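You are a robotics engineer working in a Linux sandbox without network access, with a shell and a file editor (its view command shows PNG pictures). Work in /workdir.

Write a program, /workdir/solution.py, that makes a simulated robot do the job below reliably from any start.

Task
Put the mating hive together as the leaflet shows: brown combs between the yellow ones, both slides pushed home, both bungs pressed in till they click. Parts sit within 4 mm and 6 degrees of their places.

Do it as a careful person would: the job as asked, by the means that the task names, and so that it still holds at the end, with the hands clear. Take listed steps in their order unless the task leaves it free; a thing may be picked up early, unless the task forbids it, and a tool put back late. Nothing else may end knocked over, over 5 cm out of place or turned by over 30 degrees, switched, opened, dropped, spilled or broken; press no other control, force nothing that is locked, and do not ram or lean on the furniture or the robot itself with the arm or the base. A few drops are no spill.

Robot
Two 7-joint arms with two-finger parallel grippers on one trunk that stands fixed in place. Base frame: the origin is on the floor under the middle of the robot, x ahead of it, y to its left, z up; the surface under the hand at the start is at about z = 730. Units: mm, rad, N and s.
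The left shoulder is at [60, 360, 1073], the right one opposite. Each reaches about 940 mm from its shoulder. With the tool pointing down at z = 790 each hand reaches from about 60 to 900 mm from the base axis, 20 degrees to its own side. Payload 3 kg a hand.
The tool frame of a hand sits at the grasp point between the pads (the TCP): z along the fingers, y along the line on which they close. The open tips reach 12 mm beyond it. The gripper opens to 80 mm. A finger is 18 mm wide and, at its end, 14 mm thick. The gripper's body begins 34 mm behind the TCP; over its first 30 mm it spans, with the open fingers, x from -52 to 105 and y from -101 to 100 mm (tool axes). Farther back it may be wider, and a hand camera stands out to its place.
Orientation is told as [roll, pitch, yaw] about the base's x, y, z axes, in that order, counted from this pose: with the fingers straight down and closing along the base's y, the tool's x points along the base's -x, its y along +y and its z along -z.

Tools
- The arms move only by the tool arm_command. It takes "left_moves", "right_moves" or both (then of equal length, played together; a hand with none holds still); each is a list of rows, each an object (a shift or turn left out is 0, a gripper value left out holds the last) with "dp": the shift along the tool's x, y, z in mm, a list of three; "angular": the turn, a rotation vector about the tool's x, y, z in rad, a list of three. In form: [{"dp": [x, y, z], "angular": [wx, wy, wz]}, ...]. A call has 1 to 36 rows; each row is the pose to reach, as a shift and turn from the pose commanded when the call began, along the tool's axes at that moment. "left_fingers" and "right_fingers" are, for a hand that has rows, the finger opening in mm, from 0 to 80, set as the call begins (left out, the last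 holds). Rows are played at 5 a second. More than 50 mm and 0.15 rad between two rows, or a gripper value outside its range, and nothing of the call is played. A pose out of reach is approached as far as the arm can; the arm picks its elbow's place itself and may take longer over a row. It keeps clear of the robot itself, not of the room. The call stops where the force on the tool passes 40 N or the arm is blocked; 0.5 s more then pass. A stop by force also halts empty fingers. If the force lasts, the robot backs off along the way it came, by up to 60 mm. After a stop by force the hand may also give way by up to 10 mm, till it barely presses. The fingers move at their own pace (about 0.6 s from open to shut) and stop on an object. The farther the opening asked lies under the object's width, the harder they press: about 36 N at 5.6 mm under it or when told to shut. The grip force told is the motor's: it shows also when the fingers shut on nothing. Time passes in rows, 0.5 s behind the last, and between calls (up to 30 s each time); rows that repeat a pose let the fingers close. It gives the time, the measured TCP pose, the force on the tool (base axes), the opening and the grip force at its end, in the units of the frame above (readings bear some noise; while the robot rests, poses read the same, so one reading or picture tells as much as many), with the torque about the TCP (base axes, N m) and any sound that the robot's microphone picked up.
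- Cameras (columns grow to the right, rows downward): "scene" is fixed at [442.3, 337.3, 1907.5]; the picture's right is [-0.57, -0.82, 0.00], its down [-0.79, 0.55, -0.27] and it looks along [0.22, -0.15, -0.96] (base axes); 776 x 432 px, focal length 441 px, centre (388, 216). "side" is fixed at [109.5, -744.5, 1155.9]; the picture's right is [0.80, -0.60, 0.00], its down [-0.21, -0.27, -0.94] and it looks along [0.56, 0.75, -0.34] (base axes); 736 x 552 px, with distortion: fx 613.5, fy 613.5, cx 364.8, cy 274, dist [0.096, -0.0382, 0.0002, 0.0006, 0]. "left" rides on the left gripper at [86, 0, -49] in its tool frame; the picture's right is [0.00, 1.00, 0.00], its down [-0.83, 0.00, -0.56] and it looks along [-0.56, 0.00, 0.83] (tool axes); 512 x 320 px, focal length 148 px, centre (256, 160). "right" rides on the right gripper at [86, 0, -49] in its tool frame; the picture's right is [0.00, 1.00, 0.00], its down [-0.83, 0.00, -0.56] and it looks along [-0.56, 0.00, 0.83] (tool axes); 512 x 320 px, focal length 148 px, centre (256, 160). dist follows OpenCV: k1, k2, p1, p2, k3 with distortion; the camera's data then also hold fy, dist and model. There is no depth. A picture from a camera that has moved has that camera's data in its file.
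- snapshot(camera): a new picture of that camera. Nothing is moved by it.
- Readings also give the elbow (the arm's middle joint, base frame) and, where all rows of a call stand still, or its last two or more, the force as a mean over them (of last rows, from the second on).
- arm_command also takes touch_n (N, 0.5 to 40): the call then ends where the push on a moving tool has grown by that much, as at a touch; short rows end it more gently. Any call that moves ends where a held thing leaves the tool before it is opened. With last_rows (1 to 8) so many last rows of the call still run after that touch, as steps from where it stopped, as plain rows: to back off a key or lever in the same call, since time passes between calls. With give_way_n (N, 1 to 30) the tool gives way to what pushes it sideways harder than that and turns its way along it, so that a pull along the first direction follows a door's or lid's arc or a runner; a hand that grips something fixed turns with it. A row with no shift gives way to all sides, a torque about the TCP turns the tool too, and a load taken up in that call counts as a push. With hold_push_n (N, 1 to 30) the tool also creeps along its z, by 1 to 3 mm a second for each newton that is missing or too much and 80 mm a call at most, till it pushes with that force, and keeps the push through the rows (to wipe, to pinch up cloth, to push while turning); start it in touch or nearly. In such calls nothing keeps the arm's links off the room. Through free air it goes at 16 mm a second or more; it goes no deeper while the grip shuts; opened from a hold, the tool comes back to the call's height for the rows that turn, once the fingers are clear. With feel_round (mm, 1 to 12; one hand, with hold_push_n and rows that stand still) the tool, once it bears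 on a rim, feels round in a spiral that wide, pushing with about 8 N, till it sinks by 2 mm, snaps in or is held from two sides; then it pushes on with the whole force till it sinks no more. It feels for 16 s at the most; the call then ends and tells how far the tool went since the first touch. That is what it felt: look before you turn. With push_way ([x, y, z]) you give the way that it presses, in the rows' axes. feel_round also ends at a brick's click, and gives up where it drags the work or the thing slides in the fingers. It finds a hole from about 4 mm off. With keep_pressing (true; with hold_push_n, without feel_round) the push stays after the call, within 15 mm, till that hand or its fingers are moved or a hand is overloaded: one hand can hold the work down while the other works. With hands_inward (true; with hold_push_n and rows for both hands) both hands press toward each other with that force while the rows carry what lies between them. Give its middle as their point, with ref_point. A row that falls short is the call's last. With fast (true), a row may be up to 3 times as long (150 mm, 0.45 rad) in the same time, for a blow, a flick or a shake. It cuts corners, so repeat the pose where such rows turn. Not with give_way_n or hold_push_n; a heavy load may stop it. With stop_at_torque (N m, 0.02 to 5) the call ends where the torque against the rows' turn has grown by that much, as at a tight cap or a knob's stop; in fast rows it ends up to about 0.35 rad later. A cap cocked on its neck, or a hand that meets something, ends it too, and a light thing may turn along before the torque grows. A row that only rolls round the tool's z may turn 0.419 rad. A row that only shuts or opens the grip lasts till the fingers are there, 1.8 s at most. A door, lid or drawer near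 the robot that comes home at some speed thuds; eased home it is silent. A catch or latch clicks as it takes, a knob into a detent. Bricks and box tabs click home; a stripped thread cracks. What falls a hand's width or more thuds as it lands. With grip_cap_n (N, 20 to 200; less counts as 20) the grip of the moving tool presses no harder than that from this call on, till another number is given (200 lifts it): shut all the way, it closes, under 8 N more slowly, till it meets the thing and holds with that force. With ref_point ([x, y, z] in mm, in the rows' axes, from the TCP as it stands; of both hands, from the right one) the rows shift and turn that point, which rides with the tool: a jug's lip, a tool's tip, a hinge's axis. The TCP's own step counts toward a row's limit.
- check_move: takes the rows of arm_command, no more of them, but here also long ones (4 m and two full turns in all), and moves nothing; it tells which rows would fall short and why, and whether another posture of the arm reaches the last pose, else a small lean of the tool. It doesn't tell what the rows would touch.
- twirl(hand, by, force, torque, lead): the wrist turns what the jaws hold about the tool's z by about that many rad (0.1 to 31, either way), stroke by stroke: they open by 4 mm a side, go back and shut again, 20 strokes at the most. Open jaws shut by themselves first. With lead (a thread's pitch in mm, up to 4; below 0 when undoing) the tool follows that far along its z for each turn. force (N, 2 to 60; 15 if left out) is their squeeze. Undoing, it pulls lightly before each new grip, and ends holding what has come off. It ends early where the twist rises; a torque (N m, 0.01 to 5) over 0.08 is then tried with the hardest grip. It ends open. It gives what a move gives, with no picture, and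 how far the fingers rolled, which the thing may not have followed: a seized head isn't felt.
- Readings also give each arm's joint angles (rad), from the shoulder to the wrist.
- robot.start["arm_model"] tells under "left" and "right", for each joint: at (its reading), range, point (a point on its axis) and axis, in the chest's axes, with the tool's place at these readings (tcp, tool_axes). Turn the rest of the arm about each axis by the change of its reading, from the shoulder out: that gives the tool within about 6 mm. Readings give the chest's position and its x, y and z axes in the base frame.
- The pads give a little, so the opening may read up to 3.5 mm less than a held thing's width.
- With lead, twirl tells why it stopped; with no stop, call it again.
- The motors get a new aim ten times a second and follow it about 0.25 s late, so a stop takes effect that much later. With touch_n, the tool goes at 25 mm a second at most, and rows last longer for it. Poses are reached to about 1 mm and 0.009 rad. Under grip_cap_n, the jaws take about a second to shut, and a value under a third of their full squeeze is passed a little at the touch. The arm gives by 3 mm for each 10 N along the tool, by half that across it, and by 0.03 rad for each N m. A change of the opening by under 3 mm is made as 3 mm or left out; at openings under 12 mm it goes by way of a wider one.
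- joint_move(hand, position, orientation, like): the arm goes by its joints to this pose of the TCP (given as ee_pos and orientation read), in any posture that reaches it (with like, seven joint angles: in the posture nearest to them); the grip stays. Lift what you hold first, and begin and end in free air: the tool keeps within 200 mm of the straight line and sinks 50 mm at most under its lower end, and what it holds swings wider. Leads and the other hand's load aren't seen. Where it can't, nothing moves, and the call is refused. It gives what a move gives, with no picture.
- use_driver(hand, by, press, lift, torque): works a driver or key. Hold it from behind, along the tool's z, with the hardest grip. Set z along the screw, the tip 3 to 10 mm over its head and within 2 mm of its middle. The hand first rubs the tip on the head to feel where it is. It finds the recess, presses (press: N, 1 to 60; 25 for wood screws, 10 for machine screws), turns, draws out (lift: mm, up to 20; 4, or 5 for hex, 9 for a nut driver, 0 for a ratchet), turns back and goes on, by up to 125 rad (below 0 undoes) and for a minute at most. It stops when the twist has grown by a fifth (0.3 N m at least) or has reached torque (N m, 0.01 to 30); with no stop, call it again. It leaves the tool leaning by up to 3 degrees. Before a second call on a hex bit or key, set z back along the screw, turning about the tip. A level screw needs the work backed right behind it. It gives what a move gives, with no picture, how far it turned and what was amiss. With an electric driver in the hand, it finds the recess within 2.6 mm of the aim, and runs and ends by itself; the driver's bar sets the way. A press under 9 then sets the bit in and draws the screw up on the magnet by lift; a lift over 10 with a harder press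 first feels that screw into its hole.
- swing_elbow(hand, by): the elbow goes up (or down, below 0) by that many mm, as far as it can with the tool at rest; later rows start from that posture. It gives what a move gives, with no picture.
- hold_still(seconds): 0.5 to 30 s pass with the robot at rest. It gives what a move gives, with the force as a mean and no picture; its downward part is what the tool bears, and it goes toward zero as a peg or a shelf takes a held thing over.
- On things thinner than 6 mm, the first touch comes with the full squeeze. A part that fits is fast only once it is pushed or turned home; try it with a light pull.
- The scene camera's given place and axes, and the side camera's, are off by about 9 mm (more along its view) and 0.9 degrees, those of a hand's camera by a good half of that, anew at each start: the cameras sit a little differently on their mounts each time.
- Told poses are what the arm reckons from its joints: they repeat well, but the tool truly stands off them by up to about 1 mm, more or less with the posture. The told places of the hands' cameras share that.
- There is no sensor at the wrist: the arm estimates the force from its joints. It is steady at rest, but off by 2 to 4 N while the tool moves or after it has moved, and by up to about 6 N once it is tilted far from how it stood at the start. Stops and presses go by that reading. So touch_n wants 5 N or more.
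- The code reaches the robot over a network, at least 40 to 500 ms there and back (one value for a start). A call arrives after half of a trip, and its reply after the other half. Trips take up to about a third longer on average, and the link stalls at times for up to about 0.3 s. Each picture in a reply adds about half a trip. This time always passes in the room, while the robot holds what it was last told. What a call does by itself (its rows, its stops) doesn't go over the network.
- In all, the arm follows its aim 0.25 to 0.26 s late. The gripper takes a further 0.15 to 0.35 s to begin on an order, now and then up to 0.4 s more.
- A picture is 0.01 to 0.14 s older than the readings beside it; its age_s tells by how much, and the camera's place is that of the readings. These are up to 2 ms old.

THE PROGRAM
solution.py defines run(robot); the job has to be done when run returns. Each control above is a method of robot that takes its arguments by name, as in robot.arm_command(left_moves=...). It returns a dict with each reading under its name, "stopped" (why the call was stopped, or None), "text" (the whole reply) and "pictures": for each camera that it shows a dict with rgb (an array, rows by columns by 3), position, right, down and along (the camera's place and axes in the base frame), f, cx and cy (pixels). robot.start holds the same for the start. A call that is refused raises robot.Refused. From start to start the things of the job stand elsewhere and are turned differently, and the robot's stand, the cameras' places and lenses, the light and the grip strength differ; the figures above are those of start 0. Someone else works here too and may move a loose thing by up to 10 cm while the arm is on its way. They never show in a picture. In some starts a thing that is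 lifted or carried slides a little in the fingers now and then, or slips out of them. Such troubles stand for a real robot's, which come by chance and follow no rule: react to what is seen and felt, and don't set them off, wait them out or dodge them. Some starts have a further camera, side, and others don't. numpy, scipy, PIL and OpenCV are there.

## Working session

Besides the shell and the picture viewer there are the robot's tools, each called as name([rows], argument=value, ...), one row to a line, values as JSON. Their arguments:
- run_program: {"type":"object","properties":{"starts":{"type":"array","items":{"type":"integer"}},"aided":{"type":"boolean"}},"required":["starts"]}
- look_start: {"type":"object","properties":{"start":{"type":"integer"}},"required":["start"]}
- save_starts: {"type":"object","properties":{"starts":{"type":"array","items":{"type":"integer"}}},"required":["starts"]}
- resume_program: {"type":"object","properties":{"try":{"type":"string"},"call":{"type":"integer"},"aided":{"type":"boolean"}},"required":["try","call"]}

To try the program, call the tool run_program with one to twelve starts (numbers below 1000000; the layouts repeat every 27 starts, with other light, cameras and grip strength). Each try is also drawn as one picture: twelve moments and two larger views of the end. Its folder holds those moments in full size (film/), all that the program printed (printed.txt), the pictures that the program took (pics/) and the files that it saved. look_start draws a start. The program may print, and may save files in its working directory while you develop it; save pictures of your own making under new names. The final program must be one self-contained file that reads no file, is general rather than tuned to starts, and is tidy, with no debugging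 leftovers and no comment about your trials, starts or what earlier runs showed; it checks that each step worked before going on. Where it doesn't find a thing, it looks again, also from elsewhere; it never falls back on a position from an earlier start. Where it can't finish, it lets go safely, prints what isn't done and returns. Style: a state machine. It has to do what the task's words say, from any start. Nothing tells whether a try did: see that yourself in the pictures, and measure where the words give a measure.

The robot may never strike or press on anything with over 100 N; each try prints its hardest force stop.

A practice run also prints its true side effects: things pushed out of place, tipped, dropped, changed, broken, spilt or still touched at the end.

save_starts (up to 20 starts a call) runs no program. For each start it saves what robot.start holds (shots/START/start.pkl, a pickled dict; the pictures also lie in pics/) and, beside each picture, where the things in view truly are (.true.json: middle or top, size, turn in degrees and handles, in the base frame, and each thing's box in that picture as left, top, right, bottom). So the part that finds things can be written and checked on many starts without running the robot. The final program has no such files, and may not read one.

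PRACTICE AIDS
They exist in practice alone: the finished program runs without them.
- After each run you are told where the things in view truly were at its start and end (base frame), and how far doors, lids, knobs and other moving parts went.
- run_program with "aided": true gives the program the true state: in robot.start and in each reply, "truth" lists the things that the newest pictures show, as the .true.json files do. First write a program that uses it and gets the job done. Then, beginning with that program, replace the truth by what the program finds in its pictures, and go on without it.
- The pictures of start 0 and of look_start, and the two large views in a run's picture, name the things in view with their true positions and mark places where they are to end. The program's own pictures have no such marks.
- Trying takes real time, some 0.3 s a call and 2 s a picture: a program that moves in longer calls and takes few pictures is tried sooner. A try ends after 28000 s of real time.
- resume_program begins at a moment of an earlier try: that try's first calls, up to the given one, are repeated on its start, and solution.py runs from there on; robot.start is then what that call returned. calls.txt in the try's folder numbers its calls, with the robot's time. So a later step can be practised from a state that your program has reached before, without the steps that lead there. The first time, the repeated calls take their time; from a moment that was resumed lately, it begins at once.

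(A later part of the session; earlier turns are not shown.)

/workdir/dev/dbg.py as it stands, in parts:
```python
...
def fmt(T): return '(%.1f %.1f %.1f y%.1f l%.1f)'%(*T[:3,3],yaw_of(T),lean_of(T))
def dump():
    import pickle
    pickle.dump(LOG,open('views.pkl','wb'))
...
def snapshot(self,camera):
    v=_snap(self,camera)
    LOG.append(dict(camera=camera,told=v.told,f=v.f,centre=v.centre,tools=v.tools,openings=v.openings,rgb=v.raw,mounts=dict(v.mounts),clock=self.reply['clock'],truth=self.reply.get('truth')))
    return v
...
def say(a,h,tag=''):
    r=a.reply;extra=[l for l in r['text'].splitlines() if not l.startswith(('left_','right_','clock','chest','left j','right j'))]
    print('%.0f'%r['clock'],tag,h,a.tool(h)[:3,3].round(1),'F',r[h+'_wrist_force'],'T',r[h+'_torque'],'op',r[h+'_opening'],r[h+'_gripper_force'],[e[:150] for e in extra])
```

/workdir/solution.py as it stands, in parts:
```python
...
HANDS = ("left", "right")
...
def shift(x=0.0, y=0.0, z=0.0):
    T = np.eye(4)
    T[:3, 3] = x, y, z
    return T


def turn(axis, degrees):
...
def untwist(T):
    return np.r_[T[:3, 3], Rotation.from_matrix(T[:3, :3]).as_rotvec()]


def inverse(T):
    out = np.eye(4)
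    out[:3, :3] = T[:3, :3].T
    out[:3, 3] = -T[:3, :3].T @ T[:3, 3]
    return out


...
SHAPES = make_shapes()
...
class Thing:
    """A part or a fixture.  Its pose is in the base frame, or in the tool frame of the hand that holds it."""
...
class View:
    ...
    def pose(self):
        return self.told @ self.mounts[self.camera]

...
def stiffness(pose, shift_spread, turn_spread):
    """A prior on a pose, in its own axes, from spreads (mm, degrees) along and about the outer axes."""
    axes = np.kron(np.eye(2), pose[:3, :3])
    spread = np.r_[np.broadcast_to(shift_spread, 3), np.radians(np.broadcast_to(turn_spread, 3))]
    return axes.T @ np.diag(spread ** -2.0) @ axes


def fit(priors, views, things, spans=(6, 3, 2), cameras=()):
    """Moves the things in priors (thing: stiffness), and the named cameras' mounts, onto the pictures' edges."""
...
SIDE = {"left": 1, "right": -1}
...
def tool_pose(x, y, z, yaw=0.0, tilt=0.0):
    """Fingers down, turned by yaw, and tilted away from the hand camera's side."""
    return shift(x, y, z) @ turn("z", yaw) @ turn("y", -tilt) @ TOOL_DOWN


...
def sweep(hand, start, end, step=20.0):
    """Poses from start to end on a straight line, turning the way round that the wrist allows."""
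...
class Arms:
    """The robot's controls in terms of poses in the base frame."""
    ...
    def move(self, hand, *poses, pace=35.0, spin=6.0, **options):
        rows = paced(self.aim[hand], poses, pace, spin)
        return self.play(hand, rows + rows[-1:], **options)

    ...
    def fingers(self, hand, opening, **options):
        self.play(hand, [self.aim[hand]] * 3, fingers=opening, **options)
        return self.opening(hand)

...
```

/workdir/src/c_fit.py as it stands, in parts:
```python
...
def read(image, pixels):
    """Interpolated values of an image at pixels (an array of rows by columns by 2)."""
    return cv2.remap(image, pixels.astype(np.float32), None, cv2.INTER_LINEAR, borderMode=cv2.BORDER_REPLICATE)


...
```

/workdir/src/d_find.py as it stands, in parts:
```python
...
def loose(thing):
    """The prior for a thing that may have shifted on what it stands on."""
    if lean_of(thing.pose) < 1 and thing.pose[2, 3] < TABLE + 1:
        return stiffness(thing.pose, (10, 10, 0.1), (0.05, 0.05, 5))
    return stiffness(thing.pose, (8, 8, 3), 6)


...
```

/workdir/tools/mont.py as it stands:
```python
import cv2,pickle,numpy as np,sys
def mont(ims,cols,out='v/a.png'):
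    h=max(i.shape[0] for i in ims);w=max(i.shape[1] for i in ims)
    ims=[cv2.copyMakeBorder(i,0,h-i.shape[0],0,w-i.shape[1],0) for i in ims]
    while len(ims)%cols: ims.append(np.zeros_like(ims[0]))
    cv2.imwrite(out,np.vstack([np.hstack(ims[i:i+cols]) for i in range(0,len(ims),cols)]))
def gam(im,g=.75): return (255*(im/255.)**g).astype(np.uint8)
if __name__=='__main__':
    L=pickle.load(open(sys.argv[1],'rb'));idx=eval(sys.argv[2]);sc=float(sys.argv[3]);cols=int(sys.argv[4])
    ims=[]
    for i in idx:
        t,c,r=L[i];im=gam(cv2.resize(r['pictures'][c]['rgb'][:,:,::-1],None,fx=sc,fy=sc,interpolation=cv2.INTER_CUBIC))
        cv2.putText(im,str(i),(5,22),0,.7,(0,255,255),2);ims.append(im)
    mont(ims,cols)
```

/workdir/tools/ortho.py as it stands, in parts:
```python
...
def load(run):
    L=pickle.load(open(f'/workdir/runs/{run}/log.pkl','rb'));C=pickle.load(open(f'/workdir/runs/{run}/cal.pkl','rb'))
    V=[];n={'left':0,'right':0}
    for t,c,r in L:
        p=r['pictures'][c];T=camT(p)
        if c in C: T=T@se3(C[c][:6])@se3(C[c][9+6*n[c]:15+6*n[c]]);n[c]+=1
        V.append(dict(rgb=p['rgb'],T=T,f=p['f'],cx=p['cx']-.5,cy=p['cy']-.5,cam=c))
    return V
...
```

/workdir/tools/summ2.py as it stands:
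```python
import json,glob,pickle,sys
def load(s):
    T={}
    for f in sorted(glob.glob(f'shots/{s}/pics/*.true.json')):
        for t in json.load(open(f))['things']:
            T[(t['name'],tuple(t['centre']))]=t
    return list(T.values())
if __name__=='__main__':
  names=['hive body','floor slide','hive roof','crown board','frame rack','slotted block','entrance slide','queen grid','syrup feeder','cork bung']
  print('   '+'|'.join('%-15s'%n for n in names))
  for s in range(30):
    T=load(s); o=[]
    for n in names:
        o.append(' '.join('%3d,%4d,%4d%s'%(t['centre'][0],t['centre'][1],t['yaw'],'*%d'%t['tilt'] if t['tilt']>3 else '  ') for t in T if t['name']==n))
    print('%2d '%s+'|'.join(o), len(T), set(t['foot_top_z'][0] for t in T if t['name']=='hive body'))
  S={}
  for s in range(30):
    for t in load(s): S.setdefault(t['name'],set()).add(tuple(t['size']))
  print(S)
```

```bash
cd /workdir && cat src/e_arm.py dev/dbg.py dev/lib.py dev/e4.py dev/t_find.py
```

```text
# ---------------------------------------------------------------- the arms

SIDE = {"left": 1, "right": -1}
OTHER = {"left": "right", "right": "left"}
UPPER_ARM, FOREARM, WRIST_OFFSET, HAND_LENGTH = 326.6, 392.8, 88.0, 207.0
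FULL_STRETCH = 713.0
TWIST_RANGE = (-195.0, 105.0)


class Trouble(Exception):
    """A step didn't go as planned."""


def tool_pose(x, y, z, yaw=0.0, tilt=0.0):
    """Fingers down, turned by yaw, and tilted away from the hand camera's side."""
    return shift(x, y, z) @ turn("z", yaw) @ turn("y", -tilt) @ TOOL_DOWN


class Posture:
    """How an arm with its elbow up reaches a tool pose."""

    def __init__(self, hand, tool):
        self.hand, self.tool = hand, tool
        self.shoulder = np.array([60.0, 360.0 * SIDE[hand], 1073.0])
        z = tool[:3, 2]
        flange = tool[:3, 3] - HAND_LENGTH * z
        forearm = (flange - self.shoulder) * [1, 1, 0]
        for _ in range(5):
            link = forearm - (forearm @ z) * z
            self.link = link / (np.sqrt(link @ link) + 1e-9)
            self.wrist = flange - WRIST_OFFSET * self.link
            line = self.wrist - self.shoulder
            self.stretch, level = np.sqrt(line @ line), np.hypot(line[0], line[1])
            cosine = (FOREARM ** 2 + self.stretch ** 2 - UPPER_ARM ** 2) / (2 * FOREARM * self.stretch)
            slope = np.arctan2(line[2], level) - np.arccos(min(cosine, 1))
            outward = line * [1, 1, 0] / level
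            forearm = outward * np.cos(slope - 0.212) + UP * np.sin(slope - 0.212)
        self.elbow = self.wrist - FOREARM * (outward * np.cos(slope) + UP * np.sin(slope))
        self.bend = np.degrees(np.arccos(np.clip(forearm @ z, -1, 1)))
        lift = outward * -np.sin(slope - 0.212) + UP * np.cos(slope - 0.212)
        self.roll = np.degrees(np.arccos(np.clip(-unit(z - (z @ forearm) * forearm) @ lift, -1, 1)))
        turned = np.degrees(np.arctan2(-self.link @ tool[:3, 1], -self.link @ tool[:3, 0])) * SIDE[hand]
        self.twist = (turned + 225) % 360 - 225

    @property
    def feasible(self):
        return (330 < self.stretch < FULL_STRETCH and 12 < self.bend < 160 and self.roll < 85
                and TWIST_RANGE[0] < self.twist < TWIST_RANGE[1])

    @property
    def strain(self):
        """Zero for an easy posture, about one next to a limit."""
        excess = [(self.stretch - 680) / 30, (35 - self.bend) / 25, (self.roll - 45) / 40,
                  (self.twist - 80) / 30, (-170 - self.twist) / 30]
        return float((np.maximum(excess, 0) ** 2).sum())

    def balls(self):
        """Centres and radii of balls that cover the wrist and the forearm."""
        flange = self.wrist + WRIST_OFFSET * self.link
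        centres = [flange + self.tool[:3, 2] * k for k in (-30, 30, 85)] + list(np.linspace(self.wrist, self.elbow, 6))
        return np.array(centres), np.array([58, 58, 56, 85, 80, 72, 72, 72, 80])

    def twisted(self, twist):
        return self.tool @ turn("z", (self.twist - twist) * SIDE[self.hand])


def within_reach(hand, tool):
    """The pose, drawn in toward the shoulder if it is too far out."""
    for _ in range(2):
        posture = Posture(hand, tool)
        excess = max(posture.stretch - FULL_STRETCH + 2, 0)
        tool = shift(*(unit((posture.shoulder - posture.wrist) * [1, 1, 0]) * excess)) @ tool
    return tool


def sweep(hand, start, end, step=20.0):
    """Poses from start to end on a straight line, turning the way round that the wrist allows."""
    twists = Posture(hand, start).twist, Posture(hand, end).twist
    axis = np.cross(start[:3, 2], end[:3, 2])
    tip = unit(axis) * np.arctan2(np.linalg.norm(axis), start[:3, 2] @ end[:3, 2])
    count = int(max(apart(start, end)[0] / step, abs(twists[1] - twists[0]) * 4 / step,
                    np.degrees(np.linalg.norm(tip)) * 4 / step)) + 1
    poses = []
    for share in np.arange(1, count) / count:
        tool = twist(np.r_[0, 0, 0, tip * share]) @ start
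        tool[:3, 3] = start[:3, 3] + (end[:3, 3] - start[:3, 3]) * share
        poses.append(Posture(hand, within_reach(hand, tool)).twisted(twists[0] + (twists[1] - twists[0]) * share))
    return poses + [end]


def paced(start, poses, pace, spin):
    """Rows along a path of poses: at most pace mm and spin degrees each, eased at both ends."""
    path = [start] + list(poses)
    marks = np.cumsum([0] + [max(d / pace, a / spin, 1e-6) for d, a in map(apart, path, path[1:])])
    count = int(np.ceil(marks[-1] + min(marks[-1], 2.0)))
    speeds = np.minimum(np.minimum(np.arange(1, count + 1), np.arange(count, 0, -1)) / 3, 1)
    rows = []
    for mark in np.cumsum(speeds) / speeds.sum() * marks[-1]:
        k = min(max(np.searchsorted(marks, mark), 1), len(marks) - 1)
        rows.append(between(path[k - 1], path[k], (mark - marks[k - 1]) / (marks[k] - marks[k - 1])))
    return rows


class Arms:
    """The robot's controls in terms of poses in the base frame."""

    def __init__(self, robot):
        self.robot, self.reply = robot, robot.start
        self.aim = {hand: self.tool(hand) for hand in HANDS}
        self.mounts = {camera: np.eye(4) for camera in HANDS + ("scene",)}

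    def tool(self, hand):
        axes = Rotation.from_euler("xyz", self.reply[hand + "_orientation"]).as_matrix()
        return frame(self.reply[hand + "_ee_pos"], axes) @ TOOL_DOWN

    def opening(self, hand):
        return self.reply[hand + "_opening"]

    def force(self, hand):
        return np.array(self.reply[hand + "_wrist_force"])

    def heard(self, word):
        return any(word in line for line in self.reply["text"].splitlines() if "sound" in line or "heard" in line)

    def play(self, hand, rows, fingers=None, **options):
        """Plays rows of poses; gives the reason if the arm stopped on the way."""
        for first in range(0, len(rows), 36):
            batch = rows[first:first + 36]
            steps = [untwist(inverse(self.aim[hand]) @ row) for row in batch]
            order = {hand + "_moves": [{"dp": s[:3].tolist(), "angular": s[3:].tolist()} for s in steps]}
            if fingers is not None:
                order[hand + "_fingers"] = float(fingers)
            self.reply = self.robot.arm_command(**order, **options)
            tool, stopped = self.tool(hand), self.reply["stopped"]
            if stopped or "hold_push_n" in options or "give_way_n" in options:
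                self.aim[hand] = tool
                return stopped
            if apart(tool, batch[-1])[0] > 12 or apart(tool, batch[-1])[1] > 5:
                self.aim[hand] = tool
                return "fell short"
            self.aim[hand] = batch[-1]
        return None

    def move(self, hand, *poses, pace=35.0, spin=6.0, **options):
        rows = paced(self.aim[hand], poses, pace, spin)
        return self.play(hand, rows + rows[-1:], **options)

    def nudge(self, hand, tool, **options):
        """A short move that takes the measured pose, rather than the commanded one, to the given pose."""
        self.aim[hand] = self.tool(hand)
        return self.move(hand, tool, **{"pace": 10.0, "spin": 3.0, **options})

    def fingers(self, hand, opening, **options):
        self.play(hand, [self.aim[hand]] * 3, fingers=opening, **options)
        return self.opening(hand)

    def snapshot(self, camera):
        picture = self.robot.snapshot(camera=camera)["pictures"][camera]
        return View(camera, picture, self.mounts, {hand: self.tool(hand) for hand in HANDS},
                    {hand: self.opening(hand) for hand in HANDS})


LOG=[]
def fmt(T): return '(%.1f %.1f %.1f y%.1f l%.1f)'%(*T[:3,3],yaw_of(T),lean_of(T))
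def dump():
    import pickle
    pickle.dump(LOG,open('views.pkl','wb'))
_snap=Arms.snapshot
def snapshot(self,camera):
    v=_snap(self,camera)
    LOG.append(dict(camera=camera,told=v.told,f=v.f,centre=v.centre,tools=v.tools,openings=v.openings,rgb=v.raw,mounts=dict(v.mounts),clock=self.reply['clock'],truth=self.reply.get('truth')))
    return v
Arms.snapshot=snapshot
_vi=View.__init__
def vi(self,camera,picture,*a):
    _vi(self,camera,picture,*a);self.raw=picture['rgb'];self.n=len(LOG)
View.__init__=vi
def say(a,h,tag=''):
    r=a.reply;extra=[l for l in r['text'].splitlines() if not l.startswith(('left_','right_','clock','chest','left j','right j'))]
    print('%.0f'%r['clock'],tag,h,a.tool(h)[:3,3].round(1),'F',r[h+'_wrist_force'],'T',r[h+'_torque'],'op',r[h+'_opening'],r[h+'_gripper_force'],[e[:150] for e in extra])
import sys,pickle,time,glob,json,os
sys.path.insert(0,'/workdir/tools')
for _f in sorted(glob.glob('/workdir/src/[a-y]*.py')): exec(compile(open(_f).read(),_f,'exec'))
from mont import mont,gam
def fmt(T): return '(%.1f %.1f %.1f y%.1f l%.1f)'%(*T[:3,3],yaw_of(T),lean_of(T))
KIND={'hive body':'body','floor slide':'floor','entrance slide':'gate','queen grid':'grid','syrup feeder':'feeder','foundation frame':'foundation','comb frame':'comb','crown board':'crown','hive roof':'roof','cork bung':'bung','slotted block':'block','frame rack':'rack'}
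def from_truth(L):
    out=[]
    for t in L:
        if t['name'] not in KIND: continue
        k=KIND[t['name']];R=turn('z',t['yaw'])@turn('y',-t['tilt'] if k=='gate' and t['tilt']<5 else t['tilt'] if k=='grid' else 0)
        if k=='gate' and t['tilt']>5: R=turn('z',t['yaw'])@turn('y',t['tilt']*(1 if t['tilt']>80 else -1))
        out.append(Thing(k,shift(*t['centre'])@R@shift(*-SHAPES[k].middle)))
    return out
def truth(s):
    T={}
    for f in sorted(glob.glob(f'/workdir/shots/{s%27}/pics/*.true.json')):
        for t in json.load(open(f))['things']: T[(t['name'],tuple(t['centre']))]=t
    return from_truth(T.values())
def load_views(path,keep_mounts=False):
    L=pickle.load(open(path,'rb'));m={c:np.eye(4) for c in HANDS+('scene',)};V=[]
    for e in L:
        T=e['told'];v=View(e['camera'],dict(rgb=e['rgb'],position=T[:3,3],right=T[:3,0],down=T[:3,1],along=T[:3,2],f=e['f'],cx=e['centre'][0]+.5,cy=e['centre'][1]+.5),e['mounts'] if keep_mounts else m,e['tools'],e['openings']);v.e=e;V.append(v)
    return V
def start_views(s):
    st=pickle.load(open(f'/workdir/shots/{s}/start.pkl','rb'))
    class R: start=st
    a=Arms(R)
    return [View(c,st['pictures'][c],a.mounts,{h:a.tool(h) for h in HANDS},{h:80 for h in HANDS}) for c in('left','right','scene')]
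def overlay(view,groups,sc=3,crop=None):
    im=gam(cv2.resize(np.clip(view.rgb,0,255).astype('u1')[:,:,::-1],None,fx=sc,fy=sc,interpolation=cv2.INTER_CUBIC))
    allp=[]
    for g in groups:
        if g.view is not view: continue
        px=view.project(apply(view.place(g.thing),g.points))[0];w=g.pull(.8)[1]/g.trust;allp.append(px)
        for p,a in zip(px,w): cv2.circle(im,tuple(np.round(((p+.5)*sc-.5)*16).astype(int)),12,(0,255,0) if a>.4 else (255,0,255),-1,cv2.LINE_AA,4)
    if crop and allp:
        p=np.vstack(allp);a=np.maximum(p.min(0)-crop,0)*sc;b=(p.max(0)+crop)*sc;im=im[int(a[1]):int(b[1]),int(a[0]):int(b[0])]
    return im
def draw(view,things,sc=2,crop=None):
    G=[Edges(view,t,things,2) for t in things];return overlay(view,[g for g in G if len(g.index)],sc,crop)
def run(robot):
    a=Arms(robot)
    import os;print(os.getcwd(),os.path.exists('/workdir/NOTES.md'))
    def go(h,T,**k):
        s=a.move(h,*sweep(h,a.aim[h],T),**k);p=Posture(h,T)
        if s:print('GO',s)
    for x,y,z,yaw,t in[(600,300,1080,0,-15),(690,170,1060,-35,-5),(790,300,1050,0,3),(700,400,1050,-90,-15),(690,500,1060,30,-8)]:
        for h in HANDS: go(h,tool_pose(x,y*SIDE[h],z,yaw*SIDE[h],t))
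        for h in HANDS:
            a.snapshot(h);p=Posture(h,a.tool(h));print(h,np.degrees(a.reply[h+'_joint angles']).round(),round(p.stretch),round(p.roll),round(p.bend),round(p.twist),(p.elbow-a.reply[h+'_elbow']).round())
    for h in HANDS: go(h,tool_pose(440,400*SIDE[h],1080,0,0))
    a.snapshot('scene');dump()
exec(open('/workdir/dev/lib.py').read())
for s in(3,5,17):
    V=load_views(f'runs/006_start{s}/views.pkl')[:10];TR=truth(s);F=Finder(V);things=[];t0=time.time()
    for kind in('body','roof','leaflet','crown','floor','feeder','rack','block','grid'):
        g=F.guesses(kind,resting(kind,np.eye(4),6 if kind=='grid' else 0));t=F.best(kind,g,things)
        print(kind,[round(a,2) for a,_ in g],t and (fmt(t.pose),round(float(t.match),2),round(t.paint,2)),[fmt(u.pose) for u in TR if u.kind==kind],round(time.time()-t0,1))
        if t:things.append(t)
    G=fit({t:loose(t) for t in things if t.kind!='leaflet'},V,things,spans=(5,3,2),cameras=HANDS)
    print([(t.kind,(apply(t.pose,t.shape.middle)-apply(u.pose,u.shape.middle))[:2].round(1).tolist(),round(float(t.match),2)) for t in things for u in TR if u.kind==t.kind])
    F=Finder(V)
    print([(round(a,2),p[:2,3].tolist()) for a,p in F.discs(22.7)],[u.pose[:2,3].tolist() for u in TR if u.kind=='bung'],round(time.time()-t0,1))
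    g=sum([F.guesses('gate',resting('gate',turn('y',a),6 if a==0 else 0),count=2) for a in(0,90,-68,-42,42)],[]);t=F.best('gate',g,things)
    print([round(a,2) for a,_ in g],fmt(t.pose@shift(*t.shape.middle)),t.pose[2,:3].round(2),t.match,t.paint,round(time.time()-t0,1))
    things.append(t)
    globals().setdefault('IM',[]).extend([draw(v,[t],5,25) for v in nearest_views(V,t,3)]+[draw(V[4],things,1.2)])
mont(IM,4)
```

```bash
cd /workdir && ls start0/pics pics v | head -60; cat tools/mont.py; python3 tools/summ2.py | head -40; cat shots/0/pics/000_scene.true.json | head -c 2500
```

```text
pics:

start0/pics:
000_left.json
000_left.png
000_right.json
000_right.png
000_scene.json
000_scene.png
000_side.json
000_side.png

v:
a.png
b.png
col.pkl
summ.txt
import cv2,pickle,numpy as np,sys
def mont(ims,cols,out='v/a.png'):
    h=max(i.shape[0] for i in ims);w=max(i.shape[1] for i in ims)
    ims=[cv2.copyMakeBorder(i,0,h-i.shape[0],0,w-i.shape[1],0) for i in ims]
    while len(ims)%cols: ims.append(np.zeros_like(ims[0]))
    cv2.imwrite(out,np.vstack([np.hstack(ims[i:i+cols]) for i in range(0,len(ims),cols)]))
def gam(im,g=.75): return (255*(im/255.)**g).astype(np.uint8)
if __name__=='__main__':
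    L=pickle.load(open(sys.argv[1],'rb'));idx=eval(sys.argv[2]);sc=float(sys.argv[3]);cols=int(sys.argv[4])
    ims=[]
    for i in idx:
        t,c,r=L[i];im=gam(cv2.resize(r['pictures'][c]['rgb'][:,:,::-1],None,fx=sc,fy=sc,interpolation=cv2.INTER_CUBIC))
        cv2.putText(im,str(i),(5,22),0,.7,(0,255,255),2);ims.append(im)
    mont(ims,cols)
   hive body      |floor slide    |hive roof      |crown board    |frame rack     |slotted block  |entrance slide |queen grid     |syrup feeder   |cork bung      
 0 847,  42, -81  |630,  35, -88  |893,-335, -13  |795, 406, -99  |605, 302, -87  |632,-174, -76  |623,-138, -76  |639,-200, -76  |630,-287, -91  |594,-383, -19   652,-360, -16   16 {730.0}
 1 897, -13,-164  |629,  70, -86  |840,-311, 102  |835, 433, -92  |629, 317,-108  |631,-132, -79  |624, -95, -79  |636,-158, -79  |651,-257,-102  |608,-336, -30   677,-400,-118   16 {730.0}
 2 830,  67,  83  |625,  61,  90  |922,-360,-155  |816, 449,  84  |633, 336, -92  |642,-219, -93  |644,-182, -93  |641,-246, -93  |617,-323, -75  |606,-467, 104   692,-422,  18   16 {730.0}
 3 832,  29,  86  |646,  17, -84  |893,-363, 115  |818, 366, -91  |637, 298, -89  |599,-245, -93  |623,-206,  83*42|597,-272, -93  |669,-558,-104  |624,-335,  63   556,-365,  -7   16 {730.0}
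 4 828,  88, -98  |634,  66, -87  |852,-343, -93  |840, 470, -94  |647, 386, -92  |626,-164, -98  |631,-127, -98  |622,-190, -98  |671,-263, -83  |574,-318,  35   682,-337,  -8   16 {730.0}
 5 924,-158,  26  |637,-101, -81  |865,-484, -69  |799, 248, -92  |630, 174, -95  |609,-306,-105  |619,-269,-105  |603,-331,-105  |644,-429, -88  |593,-545, -61   667,-539, 155   16 {730.0}
 6 823,  14, -95  |639,  45, -86  |863,-359,-113  |788, 348, -91  |606, 327, -84  |631,-199, -73  |620,-163, -73  |639,-224, -73  |646,-310, -81  |658,-485, -32   582,-381,  66   16 {730.0}
 7 851,  99,  89  |635,  53, -96  |922,-296,-105  |823, 445,  65  |613, 291, -90  |635,-139, -75  |626,-103, -75  |642,-165, -75  |704,-432,  78  |591,-375,  -4   623,-239, 131   16 {730.0}
 8 847, -12, -98  |623, -95, -88  |863,-381, -75  |835, 414,  64  |614, 234, -98  |649,-286, -92  |650,-249, -92  |648,-313, -92  |629,-399, -91  |620,-491, -14   694,-504, -11   16 {730.0}
 9 797,-114, -91  |620,-109, -87  |905,-436, -90  |800, 263, -89  |624, 252, -79  |640,-327, -96  |643,-290, -96  |637,-354, -96  |597,-441,-104  |599,-559, -66   758,-546, -24   16 {730.0}
10 902,  12, 168  |625,  98, -85  |901,-316, -24  |834, 383,  92  |634, 354, -94  |629,-102,-103  |637, -65,-103  |623,-128,-103  |580,-228, -89  |592,-314,   9   655,-310,  36   16 {730.0}
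11 849,  59, -79  |649,  51, -92  |930,-300,-169  |815, 386, -98  |619, 327,-101  |662,-188, -91  |652, -80,  88*87|661,-215, -91  |653,-299, -82  |628,-428,  15   715,-369, -21   16 {730.0}
12 828, -85, -93  |629, -34, -78  |864,-445, -70  |820, 255, -84  |624, 255, -93  |641,-323,-102  |680,-240, 112*68|636,-349,-102  |583,-424, -86  |587,-500,  10   673,-496, -39   16 {730.0}
13 831,  77, -94  |623,  78, -95  |905,-295, -81  |839, 405, -95  |641, 390, -98  |655,-139, -83  |650,-102, -83  |658,-166, -83  |624,-265, -67  |619,-432,-111   688,-375, -39   16 {730.0}
14 830,  91,-104  |620, 101, -94  |951,-239, -24  |804, 439,-108  |605, 389, -88  |650,-200, -87  |618, -94,  55*68|651,-226, -87  |707,-458, -39  |585,-357,   7   719,-347,-144   16 {730.0}
15 809, -40, -95  |626, -19, -87  |843,-392, -88  |815, 286, -90  |652, 236, -90  |633,-243,-120  |652,-211,-120  |619,-266,-120  |642,-533,  90  |553,-461,  26   620,-449, -37   16 {730.0}
16 808,  29, -89  |611,   1, -92  |916,-346, 130  |809, 401, 101  |612, 268, -90  |650,-204,-107  |661,-168,-107  |642,-229,-107  |587,-341, -92  |680,-320, -20   697,-401,-124   16 {730.0}
17 856,  -7,  92  |630,   0, -90  |955,-298,   4  |838, 395, -96  |618, 239, -91  |609,-226, -90  |741,-200,-124*68|609,-252, -90  |623,-313, -92  |654,-479,  10   733,-331,  34   16 {730.0}
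18 813,  20, -91  |612,  26, -90  |943,-355,  22  |819, 379, -86  |624, 339, -87  |678,-236, -81  |632,-141, -88*90|682,-262, -81  |601,-336, -96  |597,-419, 163   686,-447, -12   16 {730.0}
19 818,  22, -89  |618,  12, -75  |949,-300, -23  |834, 363, -79  |626, 295, -78  |652,-199, -87  |650,-161, -87  |653,-225, -87  |694,-345, -98  |590,-317,  -6   725,-470,   7   16 {730.0}
20 835,   6, -74  |616,  13, -91  |947,-361,  73  |793, 378, -90  |608, 309, -97  |718,-241,-103  |727,-204,-103  |712,-267,-103  |645,-458, 144  |569,-357, 161   757,-394,  28   16 {730.0}
21 863,  23, -88  |632,  38, -90  |924,-347, 127  |799, 355, -92  |630, 266, -88  |664,-239, -98  |673,-158, 113*90|661,-265, -98  |671,-510,  81  |685,-353, 178   670,-432,  22   16 {730.0}
22 828,  25, -86  |627,  56, -81  |899,-330,-116  |817, 373, -66  |603, 323, -94  |660,-240,-102  |672,-151, -89*68|655,-266,-102  |613,-502, 115  |565,-365,-137   632,-362, -23   16 {730.0}
23 826, 109, -89  |616,  59, -90  |956,-289,  81  |830, 432,  87  |633, 375, -73  |738,-161,-124  |599, -81,  24*90|723,-183,-124  |638,-292, -93  |610,-361, 177   772,-370,   5   16 {730.0}
24 850,  46, -93  |649, -21,-103  |928,-286,-178  |827, 362, -89  |597, 274, -90  |682,-241, -73  |672,-205, -73  |690,-266, -73  |728,-492,  55  |615,-420, -20   712,-341, -31   16 {730.0}
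25 845,  23, -82  |607,  35, -89  |936,-387,-157  |844, 435, -97  |628, 338,-108  |653,-223, -82  |648,-186, -82  |657,-249, -82  |603,-329, -78  |621,-461,   3   701,-429, -66   16 {730.0}
26 879, -15,-101  |678, -37, -93  |965,-400, 157  |847, 332,-104  |649, 197, -92  |680,-231, -86  |678,-194, -86  |682,-258, -86  |652,-362, -78  |749,-380, -23   727,-464,-137   16 {730.0}
27 847,  42, -81  |630,  35, -88  |893,-335, -13  |795, 406, -99  |605, 302, -87  |632,-174, -76  |623,-138, -76  |639,-200, -76  |630,-287, -91  |594,-383, -19   652,-360, -16   16 {730.0}
28 897, -13,-164  |629,  70, -86  |840,-311, 102  |835, 433, -92  |629, 317,-108  |631,-132, -79  |624, -95, -79  |636,-158, -79  |651,-257,-102  |608,-336, -30   677,-400,-118   16 {730.0}
29 830,  67,  83  |625,  61,  90  |922,-360,-155  |816, 449,  84  |633, 336, -92  |642,-219, -93  |644,-182, -93  |641,-246, -93  |617,-323, -75  |606,-467, 104   692,-422,  18   16 {730.0}
{'hive body': {(308.0, 138.0, 125.0)}, 'floor slide': {(212.0, 159.0, 20.0)}, 'entrance slide': {(26.0, 60.0, 74.0)}, 'queen grid': {(4.0, 108.0, 104.0)}, 'syrup feeder': {(48.0, 104.0, 98.0)}, 'foundation frame': {(16.0, 122.0, 92.0)}, 'comb frame': {(16.0, 122.0, 92.0)}, 'crown board': {(272.0, 138.0, 26.0)}, 'hive roof': {(304.0, 176.0, 90.0)}, 'cork bung': {(34.0, 34.0, 23.0)}, 'slotted block': {(90.0, 130.0, 26.0)}, 'frame rack': {(200.0, 138.0, 107.0)}}
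{"time_s": 0.0, "things": [{"name": "hive body", "centre": [847.0, 42.0, 792.0], "size": [308.0, 138.0, 125.0], "yaw": -81.0, "tilt": 0, "foot_top_z": [730.0, 855.0], "box": [334, 80, 447, 201]}, {"name": "floor slide", "centre": [630.0, 35.0, 740.0], "size": [212.0, 159.0, 20.0], "yaw": -88.0, "tilt": 0, "foot_top_z": [730.0, 750.0], "box": [388, 171, 476, 221]}, {"name": "entrance slide", "centre": [623.0, -138.0, 772.0], "size": [26.0, 60.0, 74.0], "yaw": -76.0, "tilt": 3, "foot_top_z": [735.0, 810.0], "box": [480, 160, 502, 181]}, {"name": "queen grid", "centre": [639.0, -200.0, 788.0], "size": [4.0, 108.0, 104.0], "yaw": -76.0, "tilt": 2, "foot_top_z": [736.0, 840.0], "box": [484, 135, 525, 173]}, {"name": "syrup feeder", "centre": [630.0, -287.0, 779.0], "size": [48.0, 104.0, 98.0], "yaw": -91.0, "tilt": 0, "foot_top_z": [730.0, 828.0], "box": [508, 117, 553, 167]}, {"name": "foundation frame", "centre": [607.0, 262.0, 794.0], "size": [16.0, 122.0, 92.0], "yaw": -87.0, "tilt": 0, "foot_top_z": [748.0, 840.0], "box": [350, 238, 370, 265]}, {"name": "comb frame", "centre": [601.0, 382.0, 794.0], "size": [16.0, 122.0, 92.0], "yaw": -87.0, "tilt": 0, "foot_top_z": [748.0, 840.0], "box": [310, 267, 346, 312]}, {"name": "comb frame", "centre": [605.0, 302.0, 794.0], "size": [16.0, 122.0, 92.0], "yaw": -87.0, "tilt": 0, "foot_top_z": [748.0, 840.0], "box": [337, 247, 373, 291]}, {"name": "comb frame", "centre": [609.0, 222.0, 794.0], "size": [16.0, 122.0, 92.0], "yaw": -87.0, "tilt": 0, "foot_top_z": [748.0, 840.0], "box": [364, 228, 378, 246]}, {"name": "foundation frame", "centre": [603.0, 342.0, 794.0], "size": [16.0, 122.0, 92.0], "yaw": -87.0, "tilt": 0, "foot_top_z": [748.0, 840.0], "box": [324, 258, 359, 302]}, {"name": "crown board", "centre": [795.0, 406.0, 743.0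], "size": [272.0, 138.0, 26.0], "yaw": -99.0, "tilt": 0, "foot_top_z": [730.0, 756.0], "box": [229, 195, 343, 284]}, {"name": "hive roof", "centre": [893.0, -335.0, 775.0], "size": [304.0, 176.0, 90.0], "yaw": -13.0, "tilt": 0, "foot_top_z": [730.0, 820.0], "box": [434, 14, 533, 124]}, {"name": "cork bung", "centre": [594.0, -383.0, 741.0], "size": [34.0, 34.0, 23.0], "yaw": -19.0, "tilt": 0, "foot_top_z": [730.0, 753.0], "box": [552, 133, 566, 146]}, {"name": "cork bung", "centre": [652.0, -360.0, 741.0], "size": [34.0, 34.0, 23.0], "yaw": -16.0, "tilt": 0, "foot_top_z": [730.0, 753.0], "box": [536, 122, 547, 133]}, {"name": "slotted block", "centre": [632.0, -174.0, 743.0], "size": [90.0
```

View /workdir/start0/pics/000_side.png

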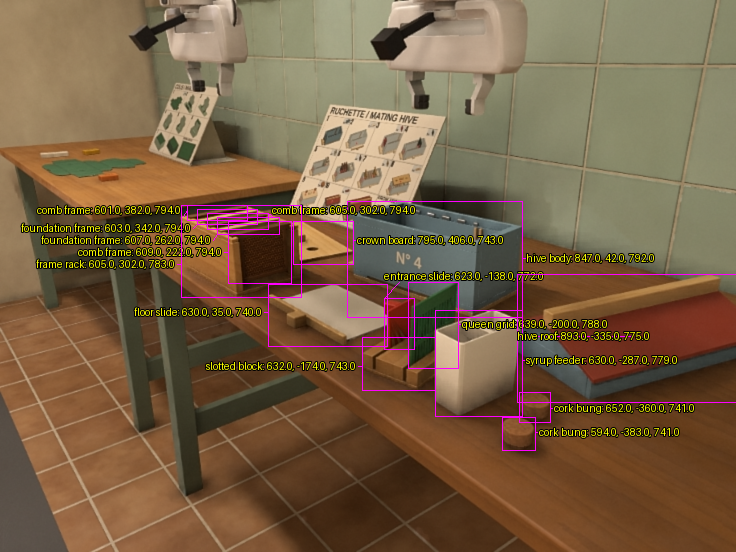

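```bash
cd /workdir && cat > dev/xb.py <<'EOF'
KIND={'hive body':'body','floor slide':'floor','entrance slide':'gate','queen grid':'grid','syrup feeder':'feeder','foundation frame':'foundation','comb frame':'comb','crown board':'crown','hive roof':'roof','cork bung':'bung','slotted block':'block','frame rack':'rack'}
def from_truth(L):
    out=[]
    for t in L:
        if t['name'] not in KIND: continue
        k=KIND[t['name']];R=turn('z',t['yaw'])@turn('y',-t['tilt'] if k=='gate' and t['tilt']<5 else t['tilt'] if k=='grid' else 0)
        if k=='gate' and t['tilt']>5: R=turn('z',t['yaw'])@turn('y',t['tilt']*(1 if t['tilt']>80 else -1))
        out.append(Thing(k,shift(*t['centre'])@R@shift(*-SHAPES[k].middle)))
    return out
def tr(a,*names):
    r=a.robot.snapshot(camera='scene');L=r.get('truth') or []
    if isinstance(L,dict):L=L['things']
    print('   TRUE',[(KIND[t['name']],t['centre'],t['yaw'],t['tilt']) for t in L if KIND.get(t['name']) in names])
    return L
def go(a,h,T,**k):
    s=a.move(h,*sweep(h,a.aim[h],T),**k)
    if s:print('GO',h,s)
    return s
def grip(x,y,z,yaw,tilt): return tool_pose(x,y,z,yaw,tilt)
def start_things(robot):
    L=robot.start['truth']
    if isinstance(L,dict):L=L['things']
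    th=from_truth(L);return th,{t.kind:t for t in th}
def calibrate(a,th):
    V=[]
    for x,y,z,yaw,t in[(690,170,1060,-35,-5),(700,300,1030,-90,-15),(600,300,1000,0,0)]:
        for h in HANDS: go(a,h,tool_pose(x,y*SIDE[h],z,yaw*SIDE[h],t))
        for h in HANDS: V.append(a.snapshot(h))
    fit({t:loose(t) for t in th},V,th,spans=(5,3,2),cameras=HANDS)
    print([(t.kind,fmt(t.pose),round(float(t.match),2)) for t in th]);return V
EOF
cat > dev/x1.py <<'EOF'
def run(robot):
    a=Arms(robot);th,K=start_things(robot);V=calibrate(a,th)
    B,F=K['body'],K['floor'];h='right'
    go(a,'left',tool_pose(600,400,1050))
    G=grip(0,-21,16.5,90,25)
    go(a,h,shift(z=120)@F.pose@G,fingers=45);a.move(h,F.pose@G,pace=20);a.snapshot(h);say(a,h,'at')
    a.fingers(h,0);say(a,h,'shut')
    a.move(h,shift(z=20)@F.pose@G,pace=10);a.reply=robot.hold_still(seconds=1);say(a,h,'lifted');tr(a,'floor')
    S=B.pose@shift(0,-69,8.6)
    a.move(h,S@shift(0,-133,0)@G,pace=10);v=a.snapshot(h);say(a,h,'before')
    F.hand=h;F.pose=inverse(G)
    fit({F:stiffness(F.pose,2,2),B:loose(B)},[v,a.snapshot('left')],th,spans=(4,2));print(untwist(G@F.pose).round(3),F.match,fmt(B.pose))
    for y in(-120,-100,-70,-40,-20,-12,-8,-4,-2,0,2,4,8):
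        a.move(h,S@shift(0,y,0)@G,pace=10,touch_n=25);say(a,h,str(y));tr(a,'floor','body')
    a.snapshot(h);a.snapshot('left');print(a.reply['text'])
    a.fingers(h,45);a.move(h,shift(-40,0,60)@a.aim[h]);tr(a,'floor','body');a.snapshot(h);dump()
EOF
cat > mk <<'EOF'
#!/bin/bash
cd /workdir; cat src/[a-y]*.py dev/dbg.py dev/xb.py "$@" > solution.py
EOF
chmod +x mk; ./mk dev/x1.py
```

```text
(no output)
```

run_program(starts=[0], aided=true)

```text
start 0: the program ran to its end; ended at 78 s after 55 calls; force stops 0; side effects: none; picture: runs/007_start0/film.png
truly, at the start (base frame, mm): hive body middle [847.0, 42.0, 792.0], turned -81.0 degrees; floor slide middle [630.0, 35.0, 740.0], turned -88.0 degrees; entrance slide middle [623.0, -138.0, 772.0], turned -76.0 degrees; queen grid middle [639.0, -200.0, 788.0], turned -76.0 degrees; syrup feeder middle [630.0, -287.0, 779.0], turned -91.0 degrees; foundation frame middle [607.0, 262.0, 794.0], turned -87.0 degrees; comb frame middle [601.0, 382.0, 794.0], turned -87.0 degrees; comb frame middle [605.0, 302.0, 794.0], turned -87.0 degrees; comb frame middle [609.0, 222.0, 794.0], turned -87.0 degrees; foundation frame middle [603.0, 342.0, 794.0], turned -87.0 degrees; crown board middle [795.0, 406.0, 743.0], turned -99.0 degrees; hive roof middle [893.0, -335.0, 775.0], turned -13.0 degrees; cork bung middle [594.0, -383.0, 741.0], turned -19.0 degrees; cork bung middle [652.0, -360.0, 741.0], turned -16.0 degrees; slotted block middle [632.0, -174.0, 743.0], turned -76.0 degrees; frame rack middle [605.0, 302.0, 783.0], turned -87.0 degrees
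truly, at the end (base frame, mm): hive body middle [920.0, 53.0, 792.0], turned -81.0 degrees; floor slide middle [836.0, 22.0, 747.0], turned -81.0 degrees; entrance slide middle [623.0, -138.0, 772.0], turned -76.0 degrees; queen grid middle [639.0, -200.0, 788.0], turned -76.0 degrees; syrup feeder middle [630.0, -287.0, 779.0], turned -91.0 degrees; foundation frame middle [607.0, 262.0, 794.0], turned -87.0 degrees; comb frame middle [601.0, 382.0, 794.0], turned -87.0 degrees; comb frame middle [605.0, 302.0, 794.0], turned -87.0 degrees; comb frame middle [609.0, 222.0, 794.0], turned -87.0 degrees; foundation frame middle [603.0, 342.0, 794.0], turned -87.0 degrees; crown board middle [795.0, 406.0, 743.0], turned -99.0 degrees; hive roof middle [893.0, -335.0, 775.0], turned -13.0 degrees; cork bung middle [594.0, -383.0, 741.0], turned -19.0 degrees; cork bung middle [652.0, -360.0, 741.0], turned -16.0 degrees; slotted block middle [632.0, -174.0, 743.0], turned -76.0 degrees; frame rack middle [605.0, 302.0, 783.0], turned -87.0 degrees
-20 right [740.9   7.1 754.2] F [-1.1, -0.8, -3.0] T [0.1, -0.13, 0.2] op 24.0 36.0 []
   TRUE [('body', [920.0, 53.0, 792.0], -81.0, 0), ('floor', [808.0, 18.0, 748.0], -81.0, 0)]
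60 -12 right [748.6   8.7 753.6] F [-0.6, -0.3, 0.4] T [0.13, 0.06, 0.2] op 24.0 36.4 []
   TRUE [('body', [920.0, 53.0, 792.0], -81.0, 0), ('floor', [816.0, 19.0, 748.0], -81.0, 0)]
62 -8 right [752.6   9.2 753.9] F [-0.2, -1.1, -0.4] T [0.16, 0.09, 0.23] op 24.0 36.1 []
   TRUE [('body', [920.0, 53.0, 792.0], -81.0, 0), ('floor', [820.0, 20.0, 748.0], -81.0, 0)]
63 -4 right [756.4   9.7 753.9] F [0.5, 0.6, -1.6] T [0.01, 0.07, 0.16] op 24.0 36.1 []
   TRUE [('body', [920.0, 53.0, 792.0], -81.0, 0), ('floor', [824.0, 20.0, 748.0], -81.0, 0)]
65 -2 right [758.2   9.8 753.9] F [1.2, -0.9, -2.9] T [0.17, 0.07, 0.18] op 24.0 36.1 []
   TRUE [('body', [920.0, 53.0, 792.0], -81.0, 0), ('floor', [826.0, 20.0, 748.0], -81.0, 0)]
67 0 right [759.4  10.4 753.9] F [0.5, -1.0, -0.8] T [0.16, 0.11, 0.22] op 24.0 36.2 []
   TRUE [('body', [920.0, 53.0, 792.0], -81.0, 0), ('floor', [827.0, 21.0, 748.0], -81.0, 0)]
69 2 right [762.4  10.6 754. ] F [1.1, -0.9, -1.3] T [0.06, 0.12, 0.2] op 24.0 35.6 []
   TRUE [('body', [920.0, 53.0, 792.0], -81.0, 0), ('floor', [830.0, 21.0, 748.0], -81.0, 0)]
70 4 right [763.9  11.1 754.7] F [1.5, -0.6, -1.6] T [0.02, 0.17, 0.16] op 24.0 35.7 []
   TRUE [('body', [920.0, 53.0, 792.0], -81.0, 0), ('floor', [832.0, 21.0, 748.0], -81.0, 0)]
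72 8 right [767.5  11.7 754.1] F [1.7, -1.0, -1.2] T [0.06, 0.22, 0.15] op 24.0 36.1 []
   TRUE [('body', [920.0, 53.0, 792.0], -81.0, 0), ('floor', [835.0, 22.0, 748.0], -81.0, 0)]
clock: 72.1
left_ee_pos: [600.0, 400.2, 1049.9]
left_orientation: [-0.002, 0.003, 0.0]
left_wrist_force: [0.4, -0.6, 0.1]
left_torque: [0.03, -0.03, 0.1]
left_opening: 80.1
left_gripper_force: 0.1
left_joint angles: [0.0, 0.005, -0.075, 2.119, 0.002, 1.023, -0.077]
left_elbow: [144.0, 366.0, 1389.0]
right_ee_pos: [767.5, 11.7, 754.1]
right_orientation: [0.0, -0.438, 0.157]
right_wrist_force: [1.7, -1.0, -1.2]
right_torque: [0.06, 0.22, 0.15]
right_opening: 24.0
right_gripper_force: 36.1
right_joint angles: [0.353, 1.122, 0.164, 1.269, -0.675, 0.401, 0.815]
right_elbow: [356.2, -236.8, 1137.0]
right joints allow a turn about the tool's z of: [2.094, -4.538]
chest position: [-0.1, -0.2, 1072.9]
chest axes: [[1.0, 0.0, 0.0], [0.0, 1.0, 0.0], [0.0, 0.0, 1.0]]
   TRUE [('body', [920.0, 53.0, 792.0], -81.0, 0), ('floor', [836.0, 22.0, 747.0], -81.0, 2)]
```

```bash
cd /workdir && head -20 runs/007_start0/printed.txt | cut -c1-420; cat > dev/show.py <<'EOF'
exec(open('/workdir/dev/lib.py').read())
L=pickle.load(open(sys.argv[1]+'/views.pkl','rb'));idx=eval(sys.argv[2]);sc=float(sys.argv[3]);ims=[]
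for i in idx:
    im=gam(cv2.resize(L[i]['rgb'][:,:,::-1],None,fx=sc,fy=sc,interpolation=cv2.INTER_CUBIC))
    if len(sys.argv)>5: x0,y0,x1,y1=[int(v*sc) for v in eval(sys.argv[5])];im=np.ascontiguousarray(im[y0:y1,x0:x1])
    cv2.putText(im,str(i),(5,22),0,.7,(0,255,255),2);ims.append(im)
mont(ims,int(sys.argv[4]));print([(i,e['camera']) for i,e in enumerate(L)][:0],len(L))
EOF
python3 dev/show.py runs/007_start0 '[6,7,9,11]' 1.4 2
```

```text
[('body', '(849.1 24.8 729.4 y-80.9 l0.0)', 0.7), ('floor', '(581.9 33.9 730.3 y-88.1 l0.0)', 0.8), ('gate', '(627.0 -149.6 734.7 y-74.3 l2.5)', 0.78), ('grid', '(638.3 -198.5 735.9 y-75.9 l1.5)', 0.79), ('feeder', '(629.4 -286.6 730.1 y-90.7 l0.0)', 0.78), ('foundation', '(606.1 262.8 747.8 y-87.0 l0.2)', 0.79), ('comb', '(597.6 380.1 746.3 y-86.2 l2.4)', 0.64), ('comb', '(605.3 298.0 747.8 y-87.4 l2.8)', 0.39), ('c
34 at right [560.6  33.4 746.3] F [1.7, 0.1, -0.7] T [0.1, 0.1, 0.19] op 45.1 0.1 []
36 shut right [560.6  33.3 746.4] F [1.6, -0.1, 0.2] T [0.13, 0.21, 0.15] op 24.0 35.9 []
40 lifted right [561.   32.9 766.5] F [1.8, 1.2, -2.0] T [-0.1, 0.24, -0.13] op 24.0 36.3 []
   TRUE [('floor', [631.0, 35.0, 760.0], -88.0, 0)]
44 before right [628.9 -10.4 754.4] F [-1.1, -1.4, -0.9] T [0.13, 0.05, 0.11] op 24.0 36.2 []
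[ 9.150e-01 -8.170e-01  1.467e+00 -2.300e-02  1.000e-03 -5.000e-03] 0.7281189483227913 (849.9 24.0 729.4 y-81.1 l0.0)
47 -120 right [641.7  -8.4 754.6] F [-2.4, 0.0, -2.4] T [-0.04, -0.03, 0.09] op 24.0 36.4 []
   TRUE [('body', [854.0, 43.0, 792.0], -81.0, 0), ('floor', [710.0, 2.0, 748.0], -81.0, 0)]
49 -100 right [661.7  -5.7 754.3] F [-0.9, -0.8, -2.2] T [-0.07, 0.12, 0.13] op 24.0 36.2 []
   TRUE [('body', [874.0, 46.0, 792.0], -81.0, 0), ('floor', [730.0, 5.0, 748.0], -81.0, 0)]
52 -70 right [690.9  -1.  754.4] F [-0.6, 0.7, -2.2] T [-0.1, -0.08, 0.18] op 24.0 36.0 []
   TRUE [('body', [903.0, 50.0, 792.0], -81.0, 0), ('floor', [759.0, 9.0, 748.0], -81.0, 0)]
55 -40 right [720.4   4.5 754.2] F [-2.5, 0.2, -2.3] T [0.01, -0.3, 0.15] op 24.0 35.8 []
   TRUE [('body', [920.0, 53.0, 792.0], -81.0, 0), ('floor', [788.0, 15.0, 748.0], -81.0, 0)]
58 -20 right [740.9   7.1 754.2] F [-1.1, -0.8, -3.0] T [0.1, -0.13, 0.2] op 24.0 36.0 []
   TRUE [('body', [920.0, 53.0, 792.0], -81.0, 0), ('floor', [808.0, 18.0, 748.0], -81.0, 0)]
60 -12 right [748.6   8.7 753.6] F [-0.6, -0.3, 0.4] T [0.13, 0.06, 0.2] op 24.0 36.4 []
   TRUE [('body', [920.0, 53.0, 792.0], -81.0, 0), ('floor', [816.0, 19.0, 748.0], -81.0, 0)]
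62 -8 right [752.6   9.2 753.9] F [-0.2, -1.1, -0.4] T [0.16, 0.09, 0.23] op 24.0 36.1 []
[] 12
```

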